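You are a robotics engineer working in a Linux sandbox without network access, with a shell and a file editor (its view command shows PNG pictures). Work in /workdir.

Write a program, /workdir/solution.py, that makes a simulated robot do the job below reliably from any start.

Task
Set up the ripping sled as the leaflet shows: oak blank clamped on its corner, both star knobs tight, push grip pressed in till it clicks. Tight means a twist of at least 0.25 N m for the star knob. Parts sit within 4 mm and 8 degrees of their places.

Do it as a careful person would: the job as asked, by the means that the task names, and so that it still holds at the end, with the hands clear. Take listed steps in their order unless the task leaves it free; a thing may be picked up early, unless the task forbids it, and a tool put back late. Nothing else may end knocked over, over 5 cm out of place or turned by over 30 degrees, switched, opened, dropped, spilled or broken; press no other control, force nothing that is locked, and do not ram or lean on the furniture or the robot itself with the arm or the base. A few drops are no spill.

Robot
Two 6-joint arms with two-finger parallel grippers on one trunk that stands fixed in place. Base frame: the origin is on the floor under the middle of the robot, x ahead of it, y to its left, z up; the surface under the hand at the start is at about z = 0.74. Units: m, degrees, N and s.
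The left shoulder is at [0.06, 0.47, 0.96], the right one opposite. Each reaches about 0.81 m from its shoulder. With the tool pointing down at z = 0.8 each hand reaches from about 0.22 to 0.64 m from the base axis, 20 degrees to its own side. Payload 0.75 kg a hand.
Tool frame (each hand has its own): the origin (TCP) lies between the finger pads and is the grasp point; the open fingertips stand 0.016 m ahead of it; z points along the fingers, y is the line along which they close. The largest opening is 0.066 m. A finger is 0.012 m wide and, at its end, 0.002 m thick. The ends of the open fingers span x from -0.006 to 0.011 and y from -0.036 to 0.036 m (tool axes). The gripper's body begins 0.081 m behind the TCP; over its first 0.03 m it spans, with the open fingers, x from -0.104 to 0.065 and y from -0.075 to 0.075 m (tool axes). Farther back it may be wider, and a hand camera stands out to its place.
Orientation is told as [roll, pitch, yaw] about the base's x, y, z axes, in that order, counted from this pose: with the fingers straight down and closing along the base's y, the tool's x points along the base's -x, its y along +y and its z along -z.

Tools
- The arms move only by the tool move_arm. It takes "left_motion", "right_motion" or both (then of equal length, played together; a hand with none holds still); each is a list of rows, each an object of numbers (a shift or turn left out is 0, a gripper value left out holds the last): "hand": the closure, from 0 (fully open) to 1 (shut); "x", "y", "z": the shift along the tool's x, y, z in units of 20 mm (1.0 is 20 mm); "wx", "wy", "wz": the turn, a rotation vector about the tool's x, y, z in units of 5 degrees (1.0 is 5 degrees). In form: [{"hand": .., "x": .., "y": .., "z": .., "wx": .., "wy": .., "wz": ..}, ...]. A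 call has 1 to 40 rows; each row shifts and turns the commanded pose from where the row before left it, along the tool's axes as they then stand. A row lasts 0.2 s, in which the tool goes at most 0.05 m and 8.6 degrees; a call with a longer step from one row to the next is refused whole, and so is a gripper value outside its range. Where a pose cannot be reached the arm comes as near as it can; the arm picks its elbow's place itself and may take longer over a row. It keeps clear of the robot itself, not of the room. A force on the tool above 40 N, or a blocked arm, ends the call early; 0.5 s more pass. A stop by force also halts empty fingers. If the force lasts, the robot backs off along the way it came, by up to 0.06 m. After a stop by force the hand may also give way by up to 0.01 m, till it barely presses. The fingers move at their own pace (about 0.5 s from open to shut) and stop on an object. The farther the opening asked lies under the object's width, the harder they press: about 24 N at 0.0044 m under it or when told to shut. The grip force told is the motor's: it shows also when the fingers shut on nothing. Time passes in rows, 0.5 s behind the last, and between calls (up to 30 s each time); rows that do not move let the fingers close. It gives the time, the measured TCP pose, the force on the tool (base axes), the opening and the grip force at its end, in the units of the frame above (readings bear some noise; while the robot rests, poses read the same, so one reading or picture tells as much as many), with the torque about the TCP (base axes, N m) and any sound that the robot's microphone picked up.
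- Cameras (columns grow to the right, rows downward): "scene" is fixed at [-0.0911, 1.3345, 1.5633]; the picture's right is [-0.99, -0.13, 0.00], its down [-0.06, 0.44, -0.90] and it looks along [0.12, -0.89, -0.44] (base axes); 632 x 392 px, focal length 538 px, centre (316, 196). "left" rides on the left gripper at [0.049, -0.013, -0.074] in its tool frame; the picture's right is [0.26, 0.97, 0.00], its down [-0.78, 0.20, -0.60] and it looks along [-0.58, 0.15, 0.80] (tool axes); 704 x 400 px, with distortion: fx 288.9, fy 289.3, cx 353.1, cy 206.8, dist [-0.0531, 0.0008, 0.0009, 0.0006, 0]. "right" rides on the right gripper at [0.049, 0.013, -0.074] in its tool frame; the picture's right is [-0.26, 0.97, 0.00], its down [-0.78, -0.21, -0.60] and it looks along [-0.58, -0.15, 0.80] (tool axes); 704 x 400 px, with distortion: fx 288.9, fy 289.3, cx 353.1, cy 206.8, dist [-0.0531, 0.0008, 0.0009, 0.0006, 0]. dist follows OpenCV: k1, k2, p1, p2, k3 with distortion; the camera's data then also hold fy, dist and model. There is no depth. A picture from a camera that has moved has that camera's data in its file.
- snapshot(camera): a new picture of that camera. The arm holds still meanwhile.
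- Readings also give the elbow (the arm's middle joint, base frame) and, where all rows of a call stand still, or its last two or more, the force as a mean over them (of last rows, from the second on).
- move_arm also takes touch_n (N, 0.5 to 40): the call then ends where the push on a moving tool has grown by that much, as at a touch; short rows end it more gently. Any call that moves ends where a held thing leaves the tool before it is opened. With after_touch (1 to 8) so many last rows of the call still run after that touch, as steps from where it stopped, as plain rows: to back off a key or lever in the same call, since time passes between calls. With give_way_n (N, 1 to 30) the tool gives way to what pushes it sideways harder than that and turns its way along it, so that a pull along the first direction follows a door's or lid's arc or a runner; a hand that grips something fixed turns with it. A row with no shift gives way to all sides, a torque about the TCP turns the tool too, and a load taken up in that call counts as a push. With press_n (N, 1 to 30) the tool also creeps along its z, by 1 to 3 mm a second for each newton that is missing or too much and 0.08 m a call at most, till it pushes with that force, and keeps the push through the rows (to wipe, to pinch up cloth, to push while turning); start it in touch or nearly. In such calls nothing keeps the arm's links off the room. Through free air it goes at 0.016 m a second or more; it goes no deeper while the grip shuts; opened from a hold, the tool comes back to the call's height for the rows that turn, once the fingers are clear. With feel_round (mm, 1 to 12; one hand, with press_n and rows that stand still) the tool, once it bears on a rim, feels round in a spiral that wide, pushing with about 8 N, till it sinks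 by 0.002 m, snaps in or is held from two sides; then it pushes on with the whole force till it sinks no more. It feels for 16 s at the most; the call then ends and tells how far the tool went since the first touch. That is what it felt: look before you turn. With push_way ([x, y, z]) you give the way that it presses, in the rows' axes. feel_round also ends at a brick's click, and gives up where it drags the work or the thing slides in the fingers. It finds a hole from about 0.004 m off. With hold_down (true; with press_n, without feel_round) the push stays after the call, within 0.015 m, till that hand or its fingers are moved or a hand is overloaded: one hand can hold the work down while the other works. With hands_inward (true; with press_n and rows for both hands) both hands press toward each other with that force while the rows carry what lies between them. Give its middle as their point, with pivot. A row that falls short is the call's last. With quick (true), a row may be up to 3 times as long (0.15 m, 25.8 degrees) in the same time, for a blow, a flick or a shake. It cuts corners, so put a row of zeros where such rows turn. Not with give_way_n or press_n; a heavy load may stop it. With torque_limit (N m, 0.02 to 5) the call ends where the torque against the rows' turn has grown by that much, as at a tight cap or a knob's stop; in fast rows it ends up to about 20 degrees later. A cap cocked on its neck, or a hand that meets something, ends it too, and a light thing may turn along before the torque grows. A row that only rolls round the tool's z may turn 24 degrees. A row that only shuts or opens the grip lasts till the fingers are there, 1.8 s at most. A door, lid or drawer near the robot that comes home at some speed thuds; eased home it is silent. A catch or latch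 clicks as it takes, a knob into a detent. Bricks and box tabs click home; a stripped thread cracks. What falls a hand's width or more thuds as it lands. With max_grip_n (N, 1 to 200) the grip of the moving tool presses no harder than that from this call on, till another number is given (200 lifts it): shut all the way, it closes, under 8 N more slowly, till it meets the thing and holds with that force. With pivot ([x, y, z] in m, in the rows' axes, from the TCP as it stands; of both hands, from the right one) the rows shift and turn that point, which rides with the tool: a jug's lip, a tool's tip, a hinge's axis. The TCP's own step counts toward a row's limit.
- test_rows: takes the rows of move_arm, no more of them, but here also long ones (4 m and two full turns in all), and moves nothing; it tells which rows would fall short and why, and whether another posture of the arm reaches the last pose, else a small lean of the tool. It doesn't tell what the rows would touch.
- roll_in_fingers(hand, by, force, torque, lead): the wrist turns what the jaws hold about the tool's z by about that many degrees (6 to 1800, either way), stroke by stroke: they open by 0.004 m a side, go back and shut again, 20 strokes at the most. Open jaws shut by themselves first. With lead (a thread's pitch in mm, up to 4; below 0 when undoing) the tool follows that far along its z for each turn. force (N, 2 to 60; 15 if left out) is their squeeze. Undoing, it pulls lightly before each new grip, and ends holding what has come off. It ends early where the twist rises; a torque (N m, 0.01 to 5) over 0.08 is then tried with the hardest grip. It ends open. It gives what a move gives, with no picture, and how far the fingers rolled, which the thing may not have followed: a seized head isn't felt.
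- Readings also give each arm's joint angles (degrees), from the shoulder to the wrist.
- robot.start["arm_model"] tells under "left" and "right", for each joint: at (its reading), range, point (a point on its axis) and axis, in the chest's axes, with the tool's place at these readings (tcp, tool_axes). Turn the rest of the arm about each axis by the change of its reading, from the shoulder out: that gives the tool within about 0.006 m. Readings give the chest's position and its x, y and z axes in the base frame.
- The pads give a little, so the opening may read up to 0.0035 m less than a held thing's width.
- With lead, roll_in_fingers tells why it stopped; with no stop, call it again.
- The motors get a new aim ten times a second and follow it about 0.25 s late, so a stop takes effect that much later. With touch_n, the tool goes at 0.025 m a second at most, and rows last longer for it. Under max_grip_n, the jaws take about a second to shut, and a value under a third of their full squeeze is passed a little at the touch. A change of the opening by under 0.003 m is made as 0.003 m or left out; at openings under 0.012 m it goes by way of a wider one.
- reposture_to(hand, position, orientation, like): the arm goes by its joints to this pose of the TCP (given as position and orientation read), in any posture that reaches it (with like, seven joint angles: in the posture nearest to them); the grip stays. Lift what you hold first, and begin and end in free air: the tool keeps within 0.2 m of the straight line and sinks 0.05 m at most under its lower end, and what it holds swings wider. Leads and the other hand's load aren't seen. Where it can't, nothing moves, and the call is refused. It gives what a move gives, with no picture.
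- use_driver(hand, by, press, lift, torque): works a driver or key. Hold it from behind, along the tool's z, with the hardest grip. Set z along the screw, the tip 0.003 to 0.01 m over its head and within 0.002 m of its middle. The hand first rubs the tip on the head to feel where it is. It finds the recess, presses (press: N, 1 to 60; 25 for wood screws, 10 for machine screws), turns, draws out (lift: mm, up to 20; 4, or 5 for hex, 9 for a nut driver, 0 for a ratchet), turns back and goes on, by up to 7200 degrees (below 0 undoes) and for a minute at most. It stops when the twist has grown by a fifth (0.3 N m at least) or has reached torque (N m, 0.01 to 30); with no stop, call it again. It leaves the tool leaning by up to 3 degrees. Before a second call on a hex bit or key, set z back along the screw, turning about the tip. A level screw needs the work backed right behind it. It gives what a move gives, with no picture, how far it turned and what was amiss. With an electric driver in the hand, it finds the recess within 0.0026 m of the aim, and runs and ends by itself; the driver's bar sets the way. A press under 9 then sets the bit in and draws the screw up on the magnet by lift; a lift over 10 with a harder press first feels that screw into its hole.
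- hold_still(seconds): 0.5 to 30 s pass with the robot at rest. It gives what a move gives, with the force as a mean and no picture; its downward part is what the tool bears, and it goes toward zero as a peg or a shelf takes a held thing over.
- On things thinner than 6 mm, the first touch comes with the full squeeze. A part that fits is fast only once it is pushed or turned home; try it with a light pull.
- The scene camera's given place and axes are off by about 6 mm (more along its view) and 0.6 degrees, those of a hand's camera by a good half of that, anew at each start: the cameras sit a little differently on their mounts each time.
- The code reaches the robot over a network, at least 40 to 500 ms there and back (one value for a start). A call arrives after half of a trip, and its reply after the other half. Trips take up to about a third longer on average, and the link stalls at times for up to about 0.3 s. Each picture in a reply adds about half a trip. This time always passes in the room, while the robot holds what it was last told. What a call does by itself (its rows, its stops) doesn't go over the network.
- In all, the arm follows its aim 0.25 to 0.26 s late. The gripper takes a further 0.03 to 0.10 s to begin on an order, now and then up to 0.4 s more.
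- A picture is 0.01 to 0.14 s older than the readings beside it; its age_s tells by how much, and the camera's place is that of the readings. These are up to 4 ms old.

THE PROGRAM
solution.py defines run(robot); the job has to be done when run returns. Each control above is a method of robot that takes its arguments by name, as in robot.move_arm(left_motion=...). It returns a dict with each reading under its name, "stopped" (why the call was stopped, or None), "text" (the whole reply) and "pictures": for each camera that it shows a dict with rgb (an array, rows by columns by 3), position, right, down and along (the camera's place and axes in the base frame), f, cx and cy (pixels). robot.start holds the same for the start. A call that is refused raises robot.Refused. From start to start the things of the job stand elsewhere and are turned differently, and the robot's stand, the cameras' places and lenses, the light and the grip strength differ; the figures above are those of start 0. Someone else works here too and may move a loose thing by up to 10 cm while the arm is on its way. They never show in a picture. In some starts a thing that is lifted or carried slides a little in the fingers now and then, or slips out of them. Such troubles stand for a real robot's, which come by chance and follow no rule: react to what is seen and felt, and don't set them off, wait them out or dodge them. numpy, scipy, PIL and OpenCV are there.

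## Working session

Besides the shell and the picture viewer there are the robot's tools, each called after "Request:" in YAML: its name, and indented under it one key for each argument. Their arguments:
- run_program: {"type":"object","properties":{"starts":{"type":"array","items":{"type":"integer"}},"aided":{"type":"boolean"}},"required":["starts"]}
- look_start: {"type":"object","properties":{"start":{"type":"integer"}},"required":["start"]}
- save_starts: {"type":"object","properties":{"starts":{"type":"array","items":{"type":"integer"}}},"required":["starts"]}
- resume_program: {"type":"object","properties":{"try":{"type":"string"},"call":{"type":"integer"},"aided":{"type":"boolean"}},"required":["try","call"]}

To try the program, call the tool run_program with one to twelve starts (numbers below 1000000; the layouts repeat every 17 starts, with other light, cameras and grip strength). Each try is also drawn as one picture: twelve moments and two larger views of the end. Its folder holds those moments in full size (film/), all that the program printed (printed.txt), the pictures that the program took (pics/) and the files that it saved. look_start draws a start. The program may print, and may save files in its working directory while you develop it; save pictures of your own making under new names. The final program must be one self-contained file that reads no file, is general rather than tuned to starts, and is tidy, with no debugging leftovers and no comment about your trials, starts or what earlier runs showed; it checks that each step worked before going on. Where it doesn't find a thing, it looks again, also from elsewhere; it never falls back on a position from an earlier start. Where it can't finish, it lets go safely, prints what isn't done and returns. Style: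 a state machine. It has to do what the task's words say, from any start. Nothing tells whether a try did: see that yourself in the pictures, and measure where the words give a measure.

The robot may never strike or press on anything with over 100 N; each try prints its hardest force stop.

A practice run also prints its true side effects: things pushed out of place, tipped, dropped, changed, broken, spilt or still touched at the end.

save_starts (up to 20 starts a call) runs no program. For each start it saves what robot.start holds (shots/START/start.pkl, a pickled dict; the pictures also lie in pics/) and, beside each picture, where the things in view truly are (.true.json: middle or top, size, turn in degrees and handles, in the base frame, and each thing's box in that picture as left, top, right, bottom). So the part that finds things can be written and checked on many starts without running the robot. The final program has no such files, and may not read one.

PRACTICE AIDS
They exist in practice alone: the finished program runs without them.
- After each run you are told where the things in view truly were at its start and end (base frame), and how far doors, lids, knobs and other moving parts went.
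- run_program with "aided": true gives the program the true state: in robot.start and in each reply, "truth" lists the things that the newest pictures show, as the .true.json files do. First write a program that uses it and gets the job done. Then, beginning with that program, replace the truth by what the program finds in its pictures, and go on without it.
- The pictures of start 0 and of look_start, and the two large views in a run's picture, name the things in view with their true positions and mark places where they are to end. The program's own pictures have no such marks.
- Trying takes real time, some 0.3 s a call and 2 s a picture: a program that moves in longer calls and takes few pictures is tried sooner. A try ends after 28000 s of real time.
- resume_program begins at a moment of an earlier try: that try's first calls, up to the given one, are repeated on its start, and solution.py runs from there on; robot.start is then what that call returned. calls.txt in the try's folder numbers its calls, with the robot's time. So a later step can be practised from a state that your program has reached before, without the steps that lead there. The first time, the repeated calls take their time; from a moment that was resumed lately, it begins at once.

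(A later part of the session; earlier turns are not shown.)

```bash
cd /workdir && ls && wc -l src/*.py && cat lg.sh
```

```text
armfit.py
base.py
build.py
cal13.py
col.py
dev.py
e1.py
ed.py
fingerfit.py
fitlib.py
jl.py
lay.py
lg.sh
lint.py
mont.py
off.py
old_h_plan.py
old_src4
old_src5
old_src6
old_src7
partfit.py
pics
py
runs
shots
show.py
sledfit.py
sledm.py
solution.py
src
start0
t1.py
t10.py
t11.py
t12.py
t13.py
t14.py
t15.py
t16.py
t2.py
t3.py
t4.py
t5.py
t6.py
t7.py
t8.py
t9.py
tfind.py
v
vis.py
x1.py
x2.py
x3.py
x4.py
x6.py
xlib.py
   109 src/a_geom.py
   131 src/b_shape.py
   174 src/c_view.py
    55 src/d_hand.py
   177 src/e_parts.py
   367 src/f_arm.py
   109 src/g_space.py
   220 src/h_find.py
   309 src/i_plan.py
   376 src/j_rig.py
   278 src/k_hands.py
   257 src/l_job.py
    40 src/z_dev.py
  2602 total
#!/bin/bash
# lg.sh RUN a b [grep -v pattern]
awk -v a=$2 -v b=$3 '{n=substr($1,2)+0; if(n>=a&&n<=b) print}' runs/$1/log.txt | grep -Ev "${4:-XXXX}" | sed -E 's/ +/ /g; s/\[ /[/g; s/ \]/]/g' | cut -c1-${W:-170}
```

```bash
cd /workdir && cat src/e_parts.py && cat src/i_plan.py
```

```text
from d_hand import *


# ---------------------------------------------------------------- the kit, in millimetres

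def mm(*values):
    return np.array(values, float) * MM


def box_shape(size_x, size_y, height, x=0.0, cavities=(), spacing=1.5):
    shape = Shape(spacing * MM)
    outline = rectangle(*mm(size_x, size_y, x))
    shape.cage(outline, 0, height * MM)
    shape.solid(prism_planes(outline, 0, height * MM), cavities)
    return shape


def sled_shape():
    """The origin is the middle of the plate's top; the holes for posts and grip are on its +x side."""
    shape, cavities = Shape(3 * MM), []
    plate = rectangle(*mm(129, 300))
    shape.loop(plate, 0)
    shape.circle(*mm(6.05, 0, 38, 0))
    for side in (-1, 1):
        for size_x, size_y, y, depth in ((49.3, 37.3, 70, 8), (31.2, 17.2, 129, 14)):
            pocket = rectangle(*mm(size_x, size_y, -32, side * y))
            shape.loop(pocket, 0)
            shape.loop(pocket, -depth * MM)
            cavities.append(prism_planes(pocket, -depth * MM, 0.01))
        stud = mm(10, side * 70)
        shape.circle(*mm(6.25, 0, 44, side * 70))
        shape.lathe([mm(3.95, 40), mm(3.95, 74)], *stud)
        shape.circle(*mm(3.1, 76), *stud)
        shape.solid(prism_planes(polygon(3.95 * MM, *stud), 0, 75.5 * MM))
    shape.solid(prism_planes(plate, -18 * MM, 0), cavities)
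    return shape


def vee_shape():
    shape = Shape(1.5 * MM)
    profile = mm((-24, 0), (24, 0), (24, 29.8), (14, 29.8), (0, 15.8), (-14, 29.8), (-24, 29.8))
    for (x, z), (x0, z0) in zip(profile, np.roll(profile, 1, 0)):
        shape.line((x, -18 * MM, z), (x, 18 * MM, z))
        for y in mm(-18, 18):
            shape.line((x, y, z), (x0, y, z0))
    groove = np.array([[1, 0, -1, -15.8 * MM], [-1, 0, -1, -15.8 * MM]]) / math.sqrt(2)
    shape.solid(prism_planes(rectangle(*mm(48, 36)), 0, 29.8 * MM), [groove])
    return shape


def post_shape():
    shape = Shape(1.2 * MM)
    shape.rod(*mm(5.7, 0, 13))
    shape.rod(*mm(11, 13, 62))
    shape.lathe(mm((3.95, 62), (3.95, 73)))
    shape.circle(*mm(3.95, 62))
    shape.circle(*mm(2.55, 74.8))
    shape.solid(prism_planes(polygon(3.95 * MM), *mm(62, 74)))
    return shape


def grip_shape():
    shape = Shape(1.2 * MM)
    profile = mm((12.2, 12.8), (11.4, 19), (9.4, 24), (9.3, 37), (10.8, 44), (14.3, 50), (16.6, 55), (17.4, 60),
                 (17.2, 65), (16.4, 69), (14.5, 72), (9.6, 75.3), (4, 77.3))
    shape.rod(*mm(5.95, 0, 12.8))
    shape.circle(*profile[0])
    shape.lathe(profile)
    for radius, z0, z1 in ((11.6, 12.8, 18), (9, 18, 74), (13.8, 50, 71.5), (16.2, 55, 68.5)):
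        shape.solid(prism_planes(polygon(radius * MM), *mm(z0, z1)))
    return shape


def bar_shape():
    """The origin lies under the stud's hole; the hole for the heel post's pin is on its +x side."""
    shape = box_shape(100.3, 23.8, 15.9, -4)
    for x in (0, 34):
        shape.circle(*mm(4.95, 15.9, x))
    return shape


def washer_shape():
    shape = Shape(1.0 * MM)
    shape.circle(*mm(12.1, 2))
    shape.circle(*mm(4.5, 2))
    shape.solid(prism_planes(polygon(11.8 * MM), 0, 1.8 * MM))
    return shape


def knob_shape():
    """A lobe points along x."""
    shape = Shape(1.2 * MM)
    angle = np.arange(96) * 2 * math.pi / 96
    for mean, z in ((16.75, 23), (18.3, 12.8)):
        radius = mean + 1.57 * np.cos(6 * angle)
        rim = np.c_[radius * np.cos(angle), radius * np.sin(angle), np.full(96, z)] * MM
        shape.add(rim, unit(np.roll(rim, -1, 0) - np.roll(rim, 1, 0)))
    shape.circle(*mm(6.4, 23))
    shape.circle(*mm(4.4, 23))
    shape.rod(*mm(9.7, 0, 12.8))
    shape.solid(prism_planes(polygon(19 * MM, sides=6), *mm(13.3, 22.8)))
    return shape


def blank_shape():
    """The origin is the blank's middle; it is long along y."""
    shape = Shape(2.5 * MM)
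    outline = rectangle(*mm(29.2, 238.3))
    shape.cage(outline, *mm(-14.6, 14.6))
    shape.solid(prism_planes(outline, *mm(-14.6, 14.6)))
    return shape


def rack_shape():
    shape = box_shape(176, 36, 18, spacing=2.5)
    for x in (-65, 65):
        shape.circle(*mm(6.5, 18, x))
    return shape


def rail_shape():
    """The holder of the washers: a flat foot with a ridge along it."""
    shape = box_shape(90, 40, 4, spacing=2)
    ridge = rectangle(*mm(90, 8))
    shape.loop(ridge, 12 * MM)
    shape.solid(prism_planes(ridge, 0, 12 * MM))
    return shape


def rest(height, about_x=0, about_y=0):
    return frame(rot_y(about_y * DEG) @ rot_x(about_x * DEG), (0, 0, height * MM))


class Kind:
    """One kind of thing.

    tint: its log red and log blue against green, beside the table's; rests: the ways it can lie, the usual one
    first; turns: how many turns about its z leave it the same; flips: the same for turns about its x or y;
    pinches: where the fingers may take it: the point between the pads, their axis, the width there, a demerit;
    leans: it may well lie askew; rim: the fingers can take it all round, though it doesn't look the same.
    """

    def __init__(self, name, shape, tint, rests, turns, flips=(1, 1), pinches=(), count=1, leans=False, rim=False):
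        self.name, self.shape, self.tint, self.rests, self.turns = name, shape, tint, rests, turns
        self.pinches, self.count, self.leans, self.round = pinches, count, leans, turns > 12
        self.cloud = shape.cloud()
        self.middle = np.round((self.cloud.min(0) + self.cloud.max(0)) / 2, 5)
        self.radius = float(np.linalg.norm(self.cloud - self.middle, axis=1).max())
        self.alike = np.array([shift(*self.middle) @ frame(rot_z(a) @ rot_y(b) @ rot_x(c)) @ shift(*-self.middle)
                               for a in circle(turns) for b in circle(flips[1]) for c in circle(flips[0])])
        self.as_good = np.array([frame(rot_z(a)) for a in circle(24)]) if rim else self.alike

    def lying(self, pose):
        """The number of the rest that this pose comes nearest to."""
        return int(np.argmax([((way @ self.alike)[:, 2, :3] @ pose[2, :3]).max() for way in self.rests]))


SLED = Kind("sled", sled_shape(), (0.12, -0.27), [rest(21)], 1)
RACK = Kind("rack", rack_shape(), (0.16, -0.26), [rest(0)], 2)
RAIL = Kind("washer rail", rail_shape(), (0.17, -0.28), [rest(0)], 2)
VEE = Kind("vee block", vee_shape(), (0.28, -0.21), [rest(0), rest(24, 0, 90), rest(18, 90), rest(29.8, 180)], 2,
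           count=2, pinches=[((0, 0, 15), "y", 36, 0), ((15, 0, 19), "y", 36, 2), ((0, 0, 17), "x", 48, 0.3)])
STOP = Kind("end stop", box_shape(29.4, 15.4, 51.7), (0.74, -0.23), [rest(0), rest(7.7, 90), rest(14.7, 0, 90)], 2, (2, 1),
            count=2, pinches=[((0, 0, z), axis, width, (z - 26) / 20) for z in (26, 35, 44) for axis, width in (("y", 16), ("x", 30))])
GRIP = Kind("push grip", grip_shape(), (0.28, -0.2), [rest(10.1, 0, 83)], 24,
            leans=True, pinches=[((0, 0, 21), "y", 21.6, 0), ((0, 0, 29), "y", 18.8, 0), ((0, 0, 61), "y", 34.8, 1)])
POST = Kind("heel post", post_shape(), (0.23, -0.33), [rest(0), rest(11, 0, 90)], 24,
            count=2, pinches=[((0, 0, z), "y", 22, (z - 28) / 20) for z in (28, 40, 52)])
BLANK = Kind("blank", blank_shape(), (0.21, -0.38), [rest(15)], 2, (1, 4),
             pinches=[((0, y, 0), "x", 30, y / 12) for y in (0, 22)])
BAR = Kind("clamp bar", bar_shape(), (0.7, -0.07), [rest(0), rest(11.9, 90)], 1, (2, 1),
           count=2, pinches=[((x, 0, 8.5), "y", 24, abs(x) / 25) for x in (0, 17, -22)] + [((-20, 0, 8), "z", 16, 2)])
WASHER = Kind("washer", washer_shape(), None, [rest(0), rest(5, 0, 38)], 24, (2, 1),
              count=2, leans=True, pinches=[((0, 0, 1), "y", 24, 0), ((0, 0, 3), "y", 24, 1), ((0, 0, 5), "y", 24, 4)])
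KNOB = Kind("star knob", knob_shape(), (0, 0), [rest(0), rest(8.4, 0, 60), rest(23, 180)], 6,
            count=2, rim=True, pinches=[((0, 0, 18), "y", 38.5, 0)])
KINDS = [RACK, RAIL, BLANK, BAR, VEE, STOP, POST, GRIP, KNOB, WASHER]
from h_find import *


# ---------------------------------------------------------------- grasps and plans

SLACK = 8 * MM
PITCH = 1.25 * MM
GAZE = unit([-0.55, 0, 1])
CORNERS = np.vstack([skin(spans, 1000) for spans in GRIPPER_BOXES]) * MM


class Seat:
    """A part's place on the sled, the part in it, if any, and whether all is done there.

    depth: how far down the part goes into it; ease: the height at which the hand lets go; sweep: through how many
    of the part's equal turns the hand has to turn it after that.
    """

    def __init__(self, kind, x, y, z, depth, ease=2, sweep=0, roll=0):
        self.kind, self.depth, self.ease, self.sweep = kind, depth * MM, ease * MM, sweep
        self.pose = frame(rot_y(roll * DEG), mm(x, y, z))
        self.thing, self.done, self.turned, self.stroke, self.tight = None, False, 0.0, None, False

    @property
    def height(self):
        """How far a knob still has to be screwed down."""
        return self.ease - PITCH * self.turned / (2 * math.pi)


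class Hold:
    """A grasp of one arm: the tool's pose in the part's frame, the part's width there, and the cost so far."""

    def __init__(self, arm, kind, grasp, width, cost):
        self.arm, self.kind, self.grasp, self.width, self.cost = arm, kind, grasp, width, cost
        self.shut, self.least = grasp, width
        self.widest = np.abs(apply(inv(grasp), kind.cloud)[:, 1]).max() < width / 2 + 2 * MM or kind is BAR

    def way_out(self, tools):
        """The way that the open hand leaves the part: straight up where the part lets it, else along the fingers."""
        return np.where(self.widest & (np.abs(tools[..., 2:3, 1]) < 0.3), UP, -tools[..., :3, 2])


def span(points):
    """The least opening at which the fingers keep clear of points in the tool's frame; infinite if the palm doesn't."""
    x, y, z = points.T / MM
    x0, x1, flare = (np.interp(-z, -FINGER_SECTIONS[:, 0], column) for column in FINGER_SECTIONS[:, 1:4].T)
    return 2 * MM * (np.abs(y) - flare)[(z < 16) & (x > x0) & (x < x1)].max(initial=0) if z.min() > -60 else np.inf


@functools.lru_cache(None)
def grasps(kind):
    """The grasps all round each of the kind's pinches, with their widths and demerits."""
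    found = []
    for point, axis, width, demerit in kind.pinches:
        across = {"x": rot_z(90 * DEG), "y": np.eye(3), "z": rot_x(90 * DEG)}[axis]
        for flip, angle in itertools.product(circle(2), circle(60)):
            R = across @ rot_y(angle) @ DOWN @ rot_z(flip)
            grasp = frame(R, mm(*point) - R @ PAD)
            if (span(apply(inv(grasp), kind.cloud)) <= (width + 1.6) * MM
                    and all(np.abs(kind.alike @ grasp - other).max((1, 2)).min() > 5e-4 for other, _, _ in found)):
                found.append((grasp, width * MM, demerit))
    return found


def strain(hold, space, tools, rise, rough=False):
    """How awkward it is to take up or set down a part with the tool at these poses; infinite where it won't do.

    The part goes straight up or down by rise. A rough reckoning heeds the table but not what stands on it.
    """
    flat = tools.reshape(-1, 4, 4)
    cost = np.full(len(flat), np.inf)
    at = np.flatnonzero(flat[:, 2, 2] < -0.42)
    tips = np.vstack(on_fingers(FINGER_SKIN[FINGER_SKIN[:, 2] == 16], hold.width + SLACK))
    low = np.minimum((flat[at, 2, :3] @ tips.T).min(1), (flat[at, 2, :3] @ CORNERS.T).min(1) - BODY_MARGIN)
    at = at[low + flat[at, 2, 3] > space.table + 0.8 * MM]
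    if not len(at):
        return cost.reshape(tools.shape[:-2])
    ways = np.repeat(flat[at][None], 3, 0)
    ways[1, :, :3, 3] += 0.035 * hold.way_out(flat[at])
    ways[2, :, 2, 3] += rise
    q, spare = hold.arm.joints(ways)
    spare, room = spare.min(0), hold.arm.room(q).min(0)
    ok = (spare > 5 * MM) & (room > 10 * DEG) & (np.ptp(q, axis=0).max(-1) < 1)
    at, ways = at[ok], ways[:, ok]
    cost[at] = (4 * np.maximum(1 - spare[ok] / 0.025, 0) ** 2 + 3 * np.maximum(1 - room[ok] / (28 * DEG), 0) ** 2
                + (np.arccos(-flat[at, 2, 2].clip(-1, 1)) / (32 * DEG)) ** 2 + np.maximum(0.8 + flat[at, 2, :3] @ GAZE, 0))
    if len(at) and not rough:
        steps = [ways[0] + share * (ways[k] - ways[0]) for k, share in ((0, 0), (1, 0.3), (1, 0.7), (2, 0.3), (2, 1))]
        clear = space.gripper(np.array(steps), hold.width + SLACK).min(0)
        cost[at] += np.where(clear > 0.7 * MM, 5 * np.maximum(1 - clear / (7 * MM), 0) ** 2, np.inf)
    return cost.reshape(tools.shape[:-2])


def throughout(costs, count):
    """For each entry along the last axis, the worst of it and the next so many, going round."""
    return np.max([np.roll(costs, -k, -1) for k in range(count + 1)], 0)


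class Plan:
    """A part, its hold, the pose at which to let go of it, the seat there if any, and the cost of the whole way."""

    def __init__(self, thing=None, hold=None, target=None, seat=None, cost=np.inf):
        self.thing, self.hold, self.target, self.seat, self.cost = thing, hold, target, seat, cost


def cheapest(plans):
    return min(plans, key=lambda plan: plan.cost, default=Plan())


class Planner:
    """Plans a part's way to a seat: at once if one hand can do it, else by a stop on the way."""

    LIFT = 0.045

    def __init__(self, arms, space, sled, thing):
        self.arms, self.space, self.sled, self.thing, self.kind = arms, space, sled, thing, thing.kind

    def reach(self, hold, poses, seat=None, rough=False):
        """For each pose of the part: the hold's cost with the strain there, and the best of the equal turns."""
        turns = self.kind.as_good[::-1]
        costs = strain(hold, self.space, poses[:, None] @ turns @ hold.shut,
                       seat.depth - seat.ease + 0.02 if seat else self.LIFT, rough)
        costs = throughout(costs, seat.sweep if seat else 0)
        return hold.cost + costs.min(1), turns[costs.argmin(1)]

    def over(self, seat):
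        return shift(z=seat.ease) @ self.sled @ seat.pose

    def holds(self, seat=None, shunned=()):
        """All ways to take the part where it is, or to hold it in a seat; those like one that failed cost more."""
        pose, found = self.over(seat) if seat else self.thing.pose, []
        for arm in self.arms:
            for grasp, width, demerit in grasps(self.kind):
                (cost,), (turn,) = self.reach(Hold(arm, self.kind, grasp, width, demerit), pose[None], seat)
                if cost < np.inf:
                    found.append(Hold(arm, self.kind, turn @ grasp, width, cost))
        if not found and not seat:
            found = self.skewed()
        for hold, failed in itertools.product(found, shunned):
            hold.cost += 2.0 * (norm(gap(pose @ hold.grasp, failed) / [1, 1, 1, 30, 30, 30]) < 0.012)
        return sorted(found, key=lambda hold: hold.cost)

    def skewed(self):
        """Ways to take a part that is hard to reach: short of its middle, or askew so that the fingers turn it as they shut."""
        pose, options = self.thing.pose, []
        swept = np.vstack([apply(shift(z=-z) @ pose, self.kind.cloud[::2]) for z in mm(0, 6, 12, 24)])
        yaws, leans, backs, rises = np.array(list(itertools.product(
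            np.radians(range(-48, 49, 8)), np.radians([-9, 0, 9]), mm(0, 5, 10, 14), mm(0, 3.5)))).T
        turns = np.array([frame(rot_z(yaw) @ rot_x(lean)) for yaw, lean in zip(yaws, leans)])
        for grasp, width, demerit in grasps(self.kind):
            tools, costs = pose @ self.kind.alike @ grasp, demerit + 6 * abs(yaws) + 12 * abs(leans) + 400 * (backs + rises)
            for tool in tools[(tools[:, 2, 2] < -0.5) & (np.abs(tools[:, 2, 1]) < 0.13)]:
                pad = frame(rot_z(heading(tool[:3, 1]) - 90 * DEG), apply(tool, PAD))
                shut = np.repeat(tool[None], len(backs), 0)
                shut[:, :3, 3] -= backs[:, None] * tool[:3, 2] * [1, 1, 0] - rises[:, None] * UP
                askew = pad @ turns @ inv(pad) @ shut
                for arm in self.arms:
                    rough = costs + strain(Hold(arm, self.kind, grasp, width, 0), self.space, askew, self.LIFT, True)
                    options += [(rough[k], costs[k], arm, askew[k], shut[k], width) for k in np.flatnonzero(rough < np.inf)]
        found = []
        for _, cost, arm, askew, shut, width in sorted(options, key=lambda option: option[0])[:3000]:
            wide = max(span(apply(inv(askew), swept)), width) if len(found) < 24 else np.inf
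            if wide < OPEN - SLACK and span(apply(shift(z=2 * MM) @ inv(shut) @ pose, self.kind.cloud)) > 0.8 * width:
                hold = Hold(arm, self.kind, inv(pose) @ askew, wide, cost)
                hold.widest, hold.shut, hold.least = True, inv(pose) @ shut, width
                hold.cost += strain(hold, self.space, askew, self.LIFT)
                found += [hold] if hold.cost < np.inf else []
        return found

    def direct(self, holds, seat):
        best = Plan()
        for hold in holds:
            if hold.cost < best.cost:
                (cost,), (turn,) = self.reach(hold, self.over(seat)[None], seat)
                if cost < best.cost:
                    best = Plan(self.thing, hold, self.sled @ seat.pose @ turn, seat, cost)
        return best

    def stops(self):
        """The poses in which the part could be set down on free spots of the table, and their demerits."""
        cells = tuple(np.argwhere(self.space.open[::10, ::10] > 0.016).T * 10)
        spots = np.array([shift(x, y, self.space.table) for x, y in zip(Space.X[cells], Space.Y[cells])]).reshape(-1, 1, 4, 4)
        poses, demerits = [], []
        for number, way in enumerate(self.kind.rests[:1 if self.kind in (WASHER, KNOB) else 3]):
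            upright = abs(way[2, 2]) > 0.99
            yaws = [0] if upright and len(self.kind.as_good) >= 24 else circle(24)[:24 // (self.kind.turns if upright else 1)]
            turned = np.array([frame(rot_z(yaw)) @ shift(*-apply(way, self.kind.middle)[:2]) @ way for yaw in yaws])
            placed = (spots @ turned).reshape(-1, 4, 4)
            room = self.space.room(placed, self.kind.cloud[::9])
            poses.append(placed[room > 10 * MM])
            demerits.append(3 * np.maximum(1 - room[room > 10 * MM] / 0.035, 0) + 2 * number
                            + (4 if self.kind in (POST, WASHER) else 0))
        return np.vstack(poses), np.concatenate(demerits)

    def indirect(self, holds, seat):
        """The best way by a stop on the table; failing that, a stop that eases the way."""
        ends, (poses, demerits) = self.holds(seat)[:24], self.stops()
        if not holds or not len(poses):
            return Plan()
        detour = 25 + 8 * np.array([self.kind.lying(pose) for pose in poses]) + 40 * np.max(
            [np.linalg.norm(poses[:, :3, 3] - arm.shoulder, axis=1) for arm in self.arms], 0)

        def costs(chosen, rough):
            down = [self.reach(hold, poses[chosen], rough=rough) for hold in holds[:24]]
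            onward = [self.reach(hold, poses[chosen], rough=rough)[0] for hold in ends]
            return np.array([cost for cost, _ in down]) + np.min(onward + [detour[chosen]], 0) + demerits[chosen] + 2, down

        order, best = np.argsort(costs(np.arange(len(poses)), True)[0].min(0)), Plan()
        for chosen in (order[:30], order[30:200:5], order[200:2000:50]):
            if len(chosen) and best.cost > 15:
                total, down = costs(chosen, False)
                h, k = np.unravel_index(total.argmin(), total.shape)
                best = cheapest([best, Plan(self.thing, holds[h], poses[chosen[k]] @ down[h][1][k], None, total[h, k])])
        return best

    def way(self, holds, seat):
        plan = self.direct(holds, seat)
        return plan if plan.cost < 7 else cheapest([plan, self.indirect(holds, seat)])

    def stroke(self, seat):
        """The hold with which to start the best clockwise stroke round a knob in its seat, and the stroke's angle."""
        pose, turns = self.sled @ seat.pose, np.array([frame(rot_z(-a)) for a in circle(36)])
        strokes = []
        for arm in self.arms:
            for grasp, width, _ in grasps(self.kind):
                costs = strain(Hold(arm, self.kind, grasp, width, 0), self.space, pose @ turns @ grasp, 0.02)
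                for count in (4, 6, 9, 12, 15, 18, 24):
                    worst = throughout(costs, count) + 40 / count
                    strokes.append((Hold(arm, self.kind, turns[worst.argmin()] @ grasp, width, worst.min()), count * 10 * DEG))
        return min(strokes, key=lambda stroke: stroke[0].cost)


class Foreman:
    """Settles which part is moved next, and where to."""

    def __init__(self, rig, steps):
        self.rig, self.steps = rig, steps
        self.shunned, self.prospects = [], {}

    def loose(self, kind):
        seated = [seat.thing for step in self.steps for seat in step]
        return [thing for thing in self.rig.things if thing.kind is kind and thing not in seated]

    def planner(self, thing, gone=(), ghosts=()):
        """A planner for a thing, as if some things were gone and some seats were filled."""
        sled = self.rig.sled.pose
        space = self.rig.chart([thing, *gone], [(seat.kind.shape, sled @ seat.pose) for seat in ghosts])
        return Planner(self.rig.arms, space, sled, thing)

    def before(self, step):
        return [seat for earlier in self.steps[:self.steps.index(step)] for seat in earlier if not seat.thing]

    def rescue(self):
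        """A plan to move a later part now, or what is in its way, if the parts before it would put it out of reach."""
        for step in self.steps:
            ghosts = self.before(step)
            for thing in self.loose(step[0].kind) if ghosts else ():
                fresh = thing not in self.prospects
                if fresh:
                    gone = [other for seat in ghosts for other in self.loose(seat.kind)]
                    holds = self.planner(thing, gone, ghosts + step[:2 * len(step) - 2]).holds()
                    self.prospects[thing] = holds[0].cost if holds else np.inf
                prospect, plan = self.prospects[thing], Plan()
                holds = self.planner(thing).holds(shunned=self.shunned) if prospect > 8 else []
                if holds and holds[0].cost < prospect - 3:
                    planner = self.planner(thing, ghosts=ghosts)
                    plan = cheapest(planner.indirect(holds, seat) for seat in step)
                elif fresh and prospect == np.inf:
                    plan = self.unblock([thing]) or plan
                if plan.cost < 20 + prospect:
                    say("rescue", thing.kind.name, float(prospect), float(plan.cost))  #dev
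                    del self.prospects[thing]
                    self.prospects.pop(plan.thing, None)
                    return plan
        return None

    def deliver(self, seats):
        """The plan that best gets a loose part on its way to one of these seats, with an eye to its twin."""
        plans = {}
        for thing in self.loose(seats[0].kind):
            planner = self.planner(thing)
            holds = planner.holds(shunned=self.shunned)
            plans.update({(thing, seat): (planner, holds, planner.direct(holds, seat)) for seat in seats})

        def cost(pair):
            rest = sum(min(plans[other][2].cost, 12) for other in plans if not set(other) & set(pair))
            far = norm(pair[0].middle - apply(self.rig.sled.pose, pair[1].pose[:3, 3]))
            return min(plans[pair][2].cost, 12) + 0.99 * rest + 0.01 * far

        for thing, seat in sorted(plans, key=cost):
            planner, holds, _ = plans[thing, seat]
            plan = planner.way(holds, seat)
            if plan.hold:
                return plan
        return None

    def unblock(self, things):
        """A plan to move another part that keeps the hands from one of these."""
        for thing in things:
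            neighbours = [(other, step) for step in self.steps for other in self.loose(step[0].kind) if other is not thing]
            for other, step in sorted(neighbours, key=lambda pair: norm(pair[0].middle - thing.middle))[:5]:
                holds = self.planner(thing, [other]).holds()
                if holds:
                    hand = [(box_shape(200, 200, 3), shift(*(thing.pose @ holds[0].grasp)[:2, 3], self.rig.table))]
                    planner = Planner(self.rig.arms, self.rig.chart([other], hand), self.rig.sled.pose, other)
                    plan = planner.indirect(self.planner(other).holds(shunned=self.shunned), step[0])
                    if plan.hold:
                        return plan
        return None
```

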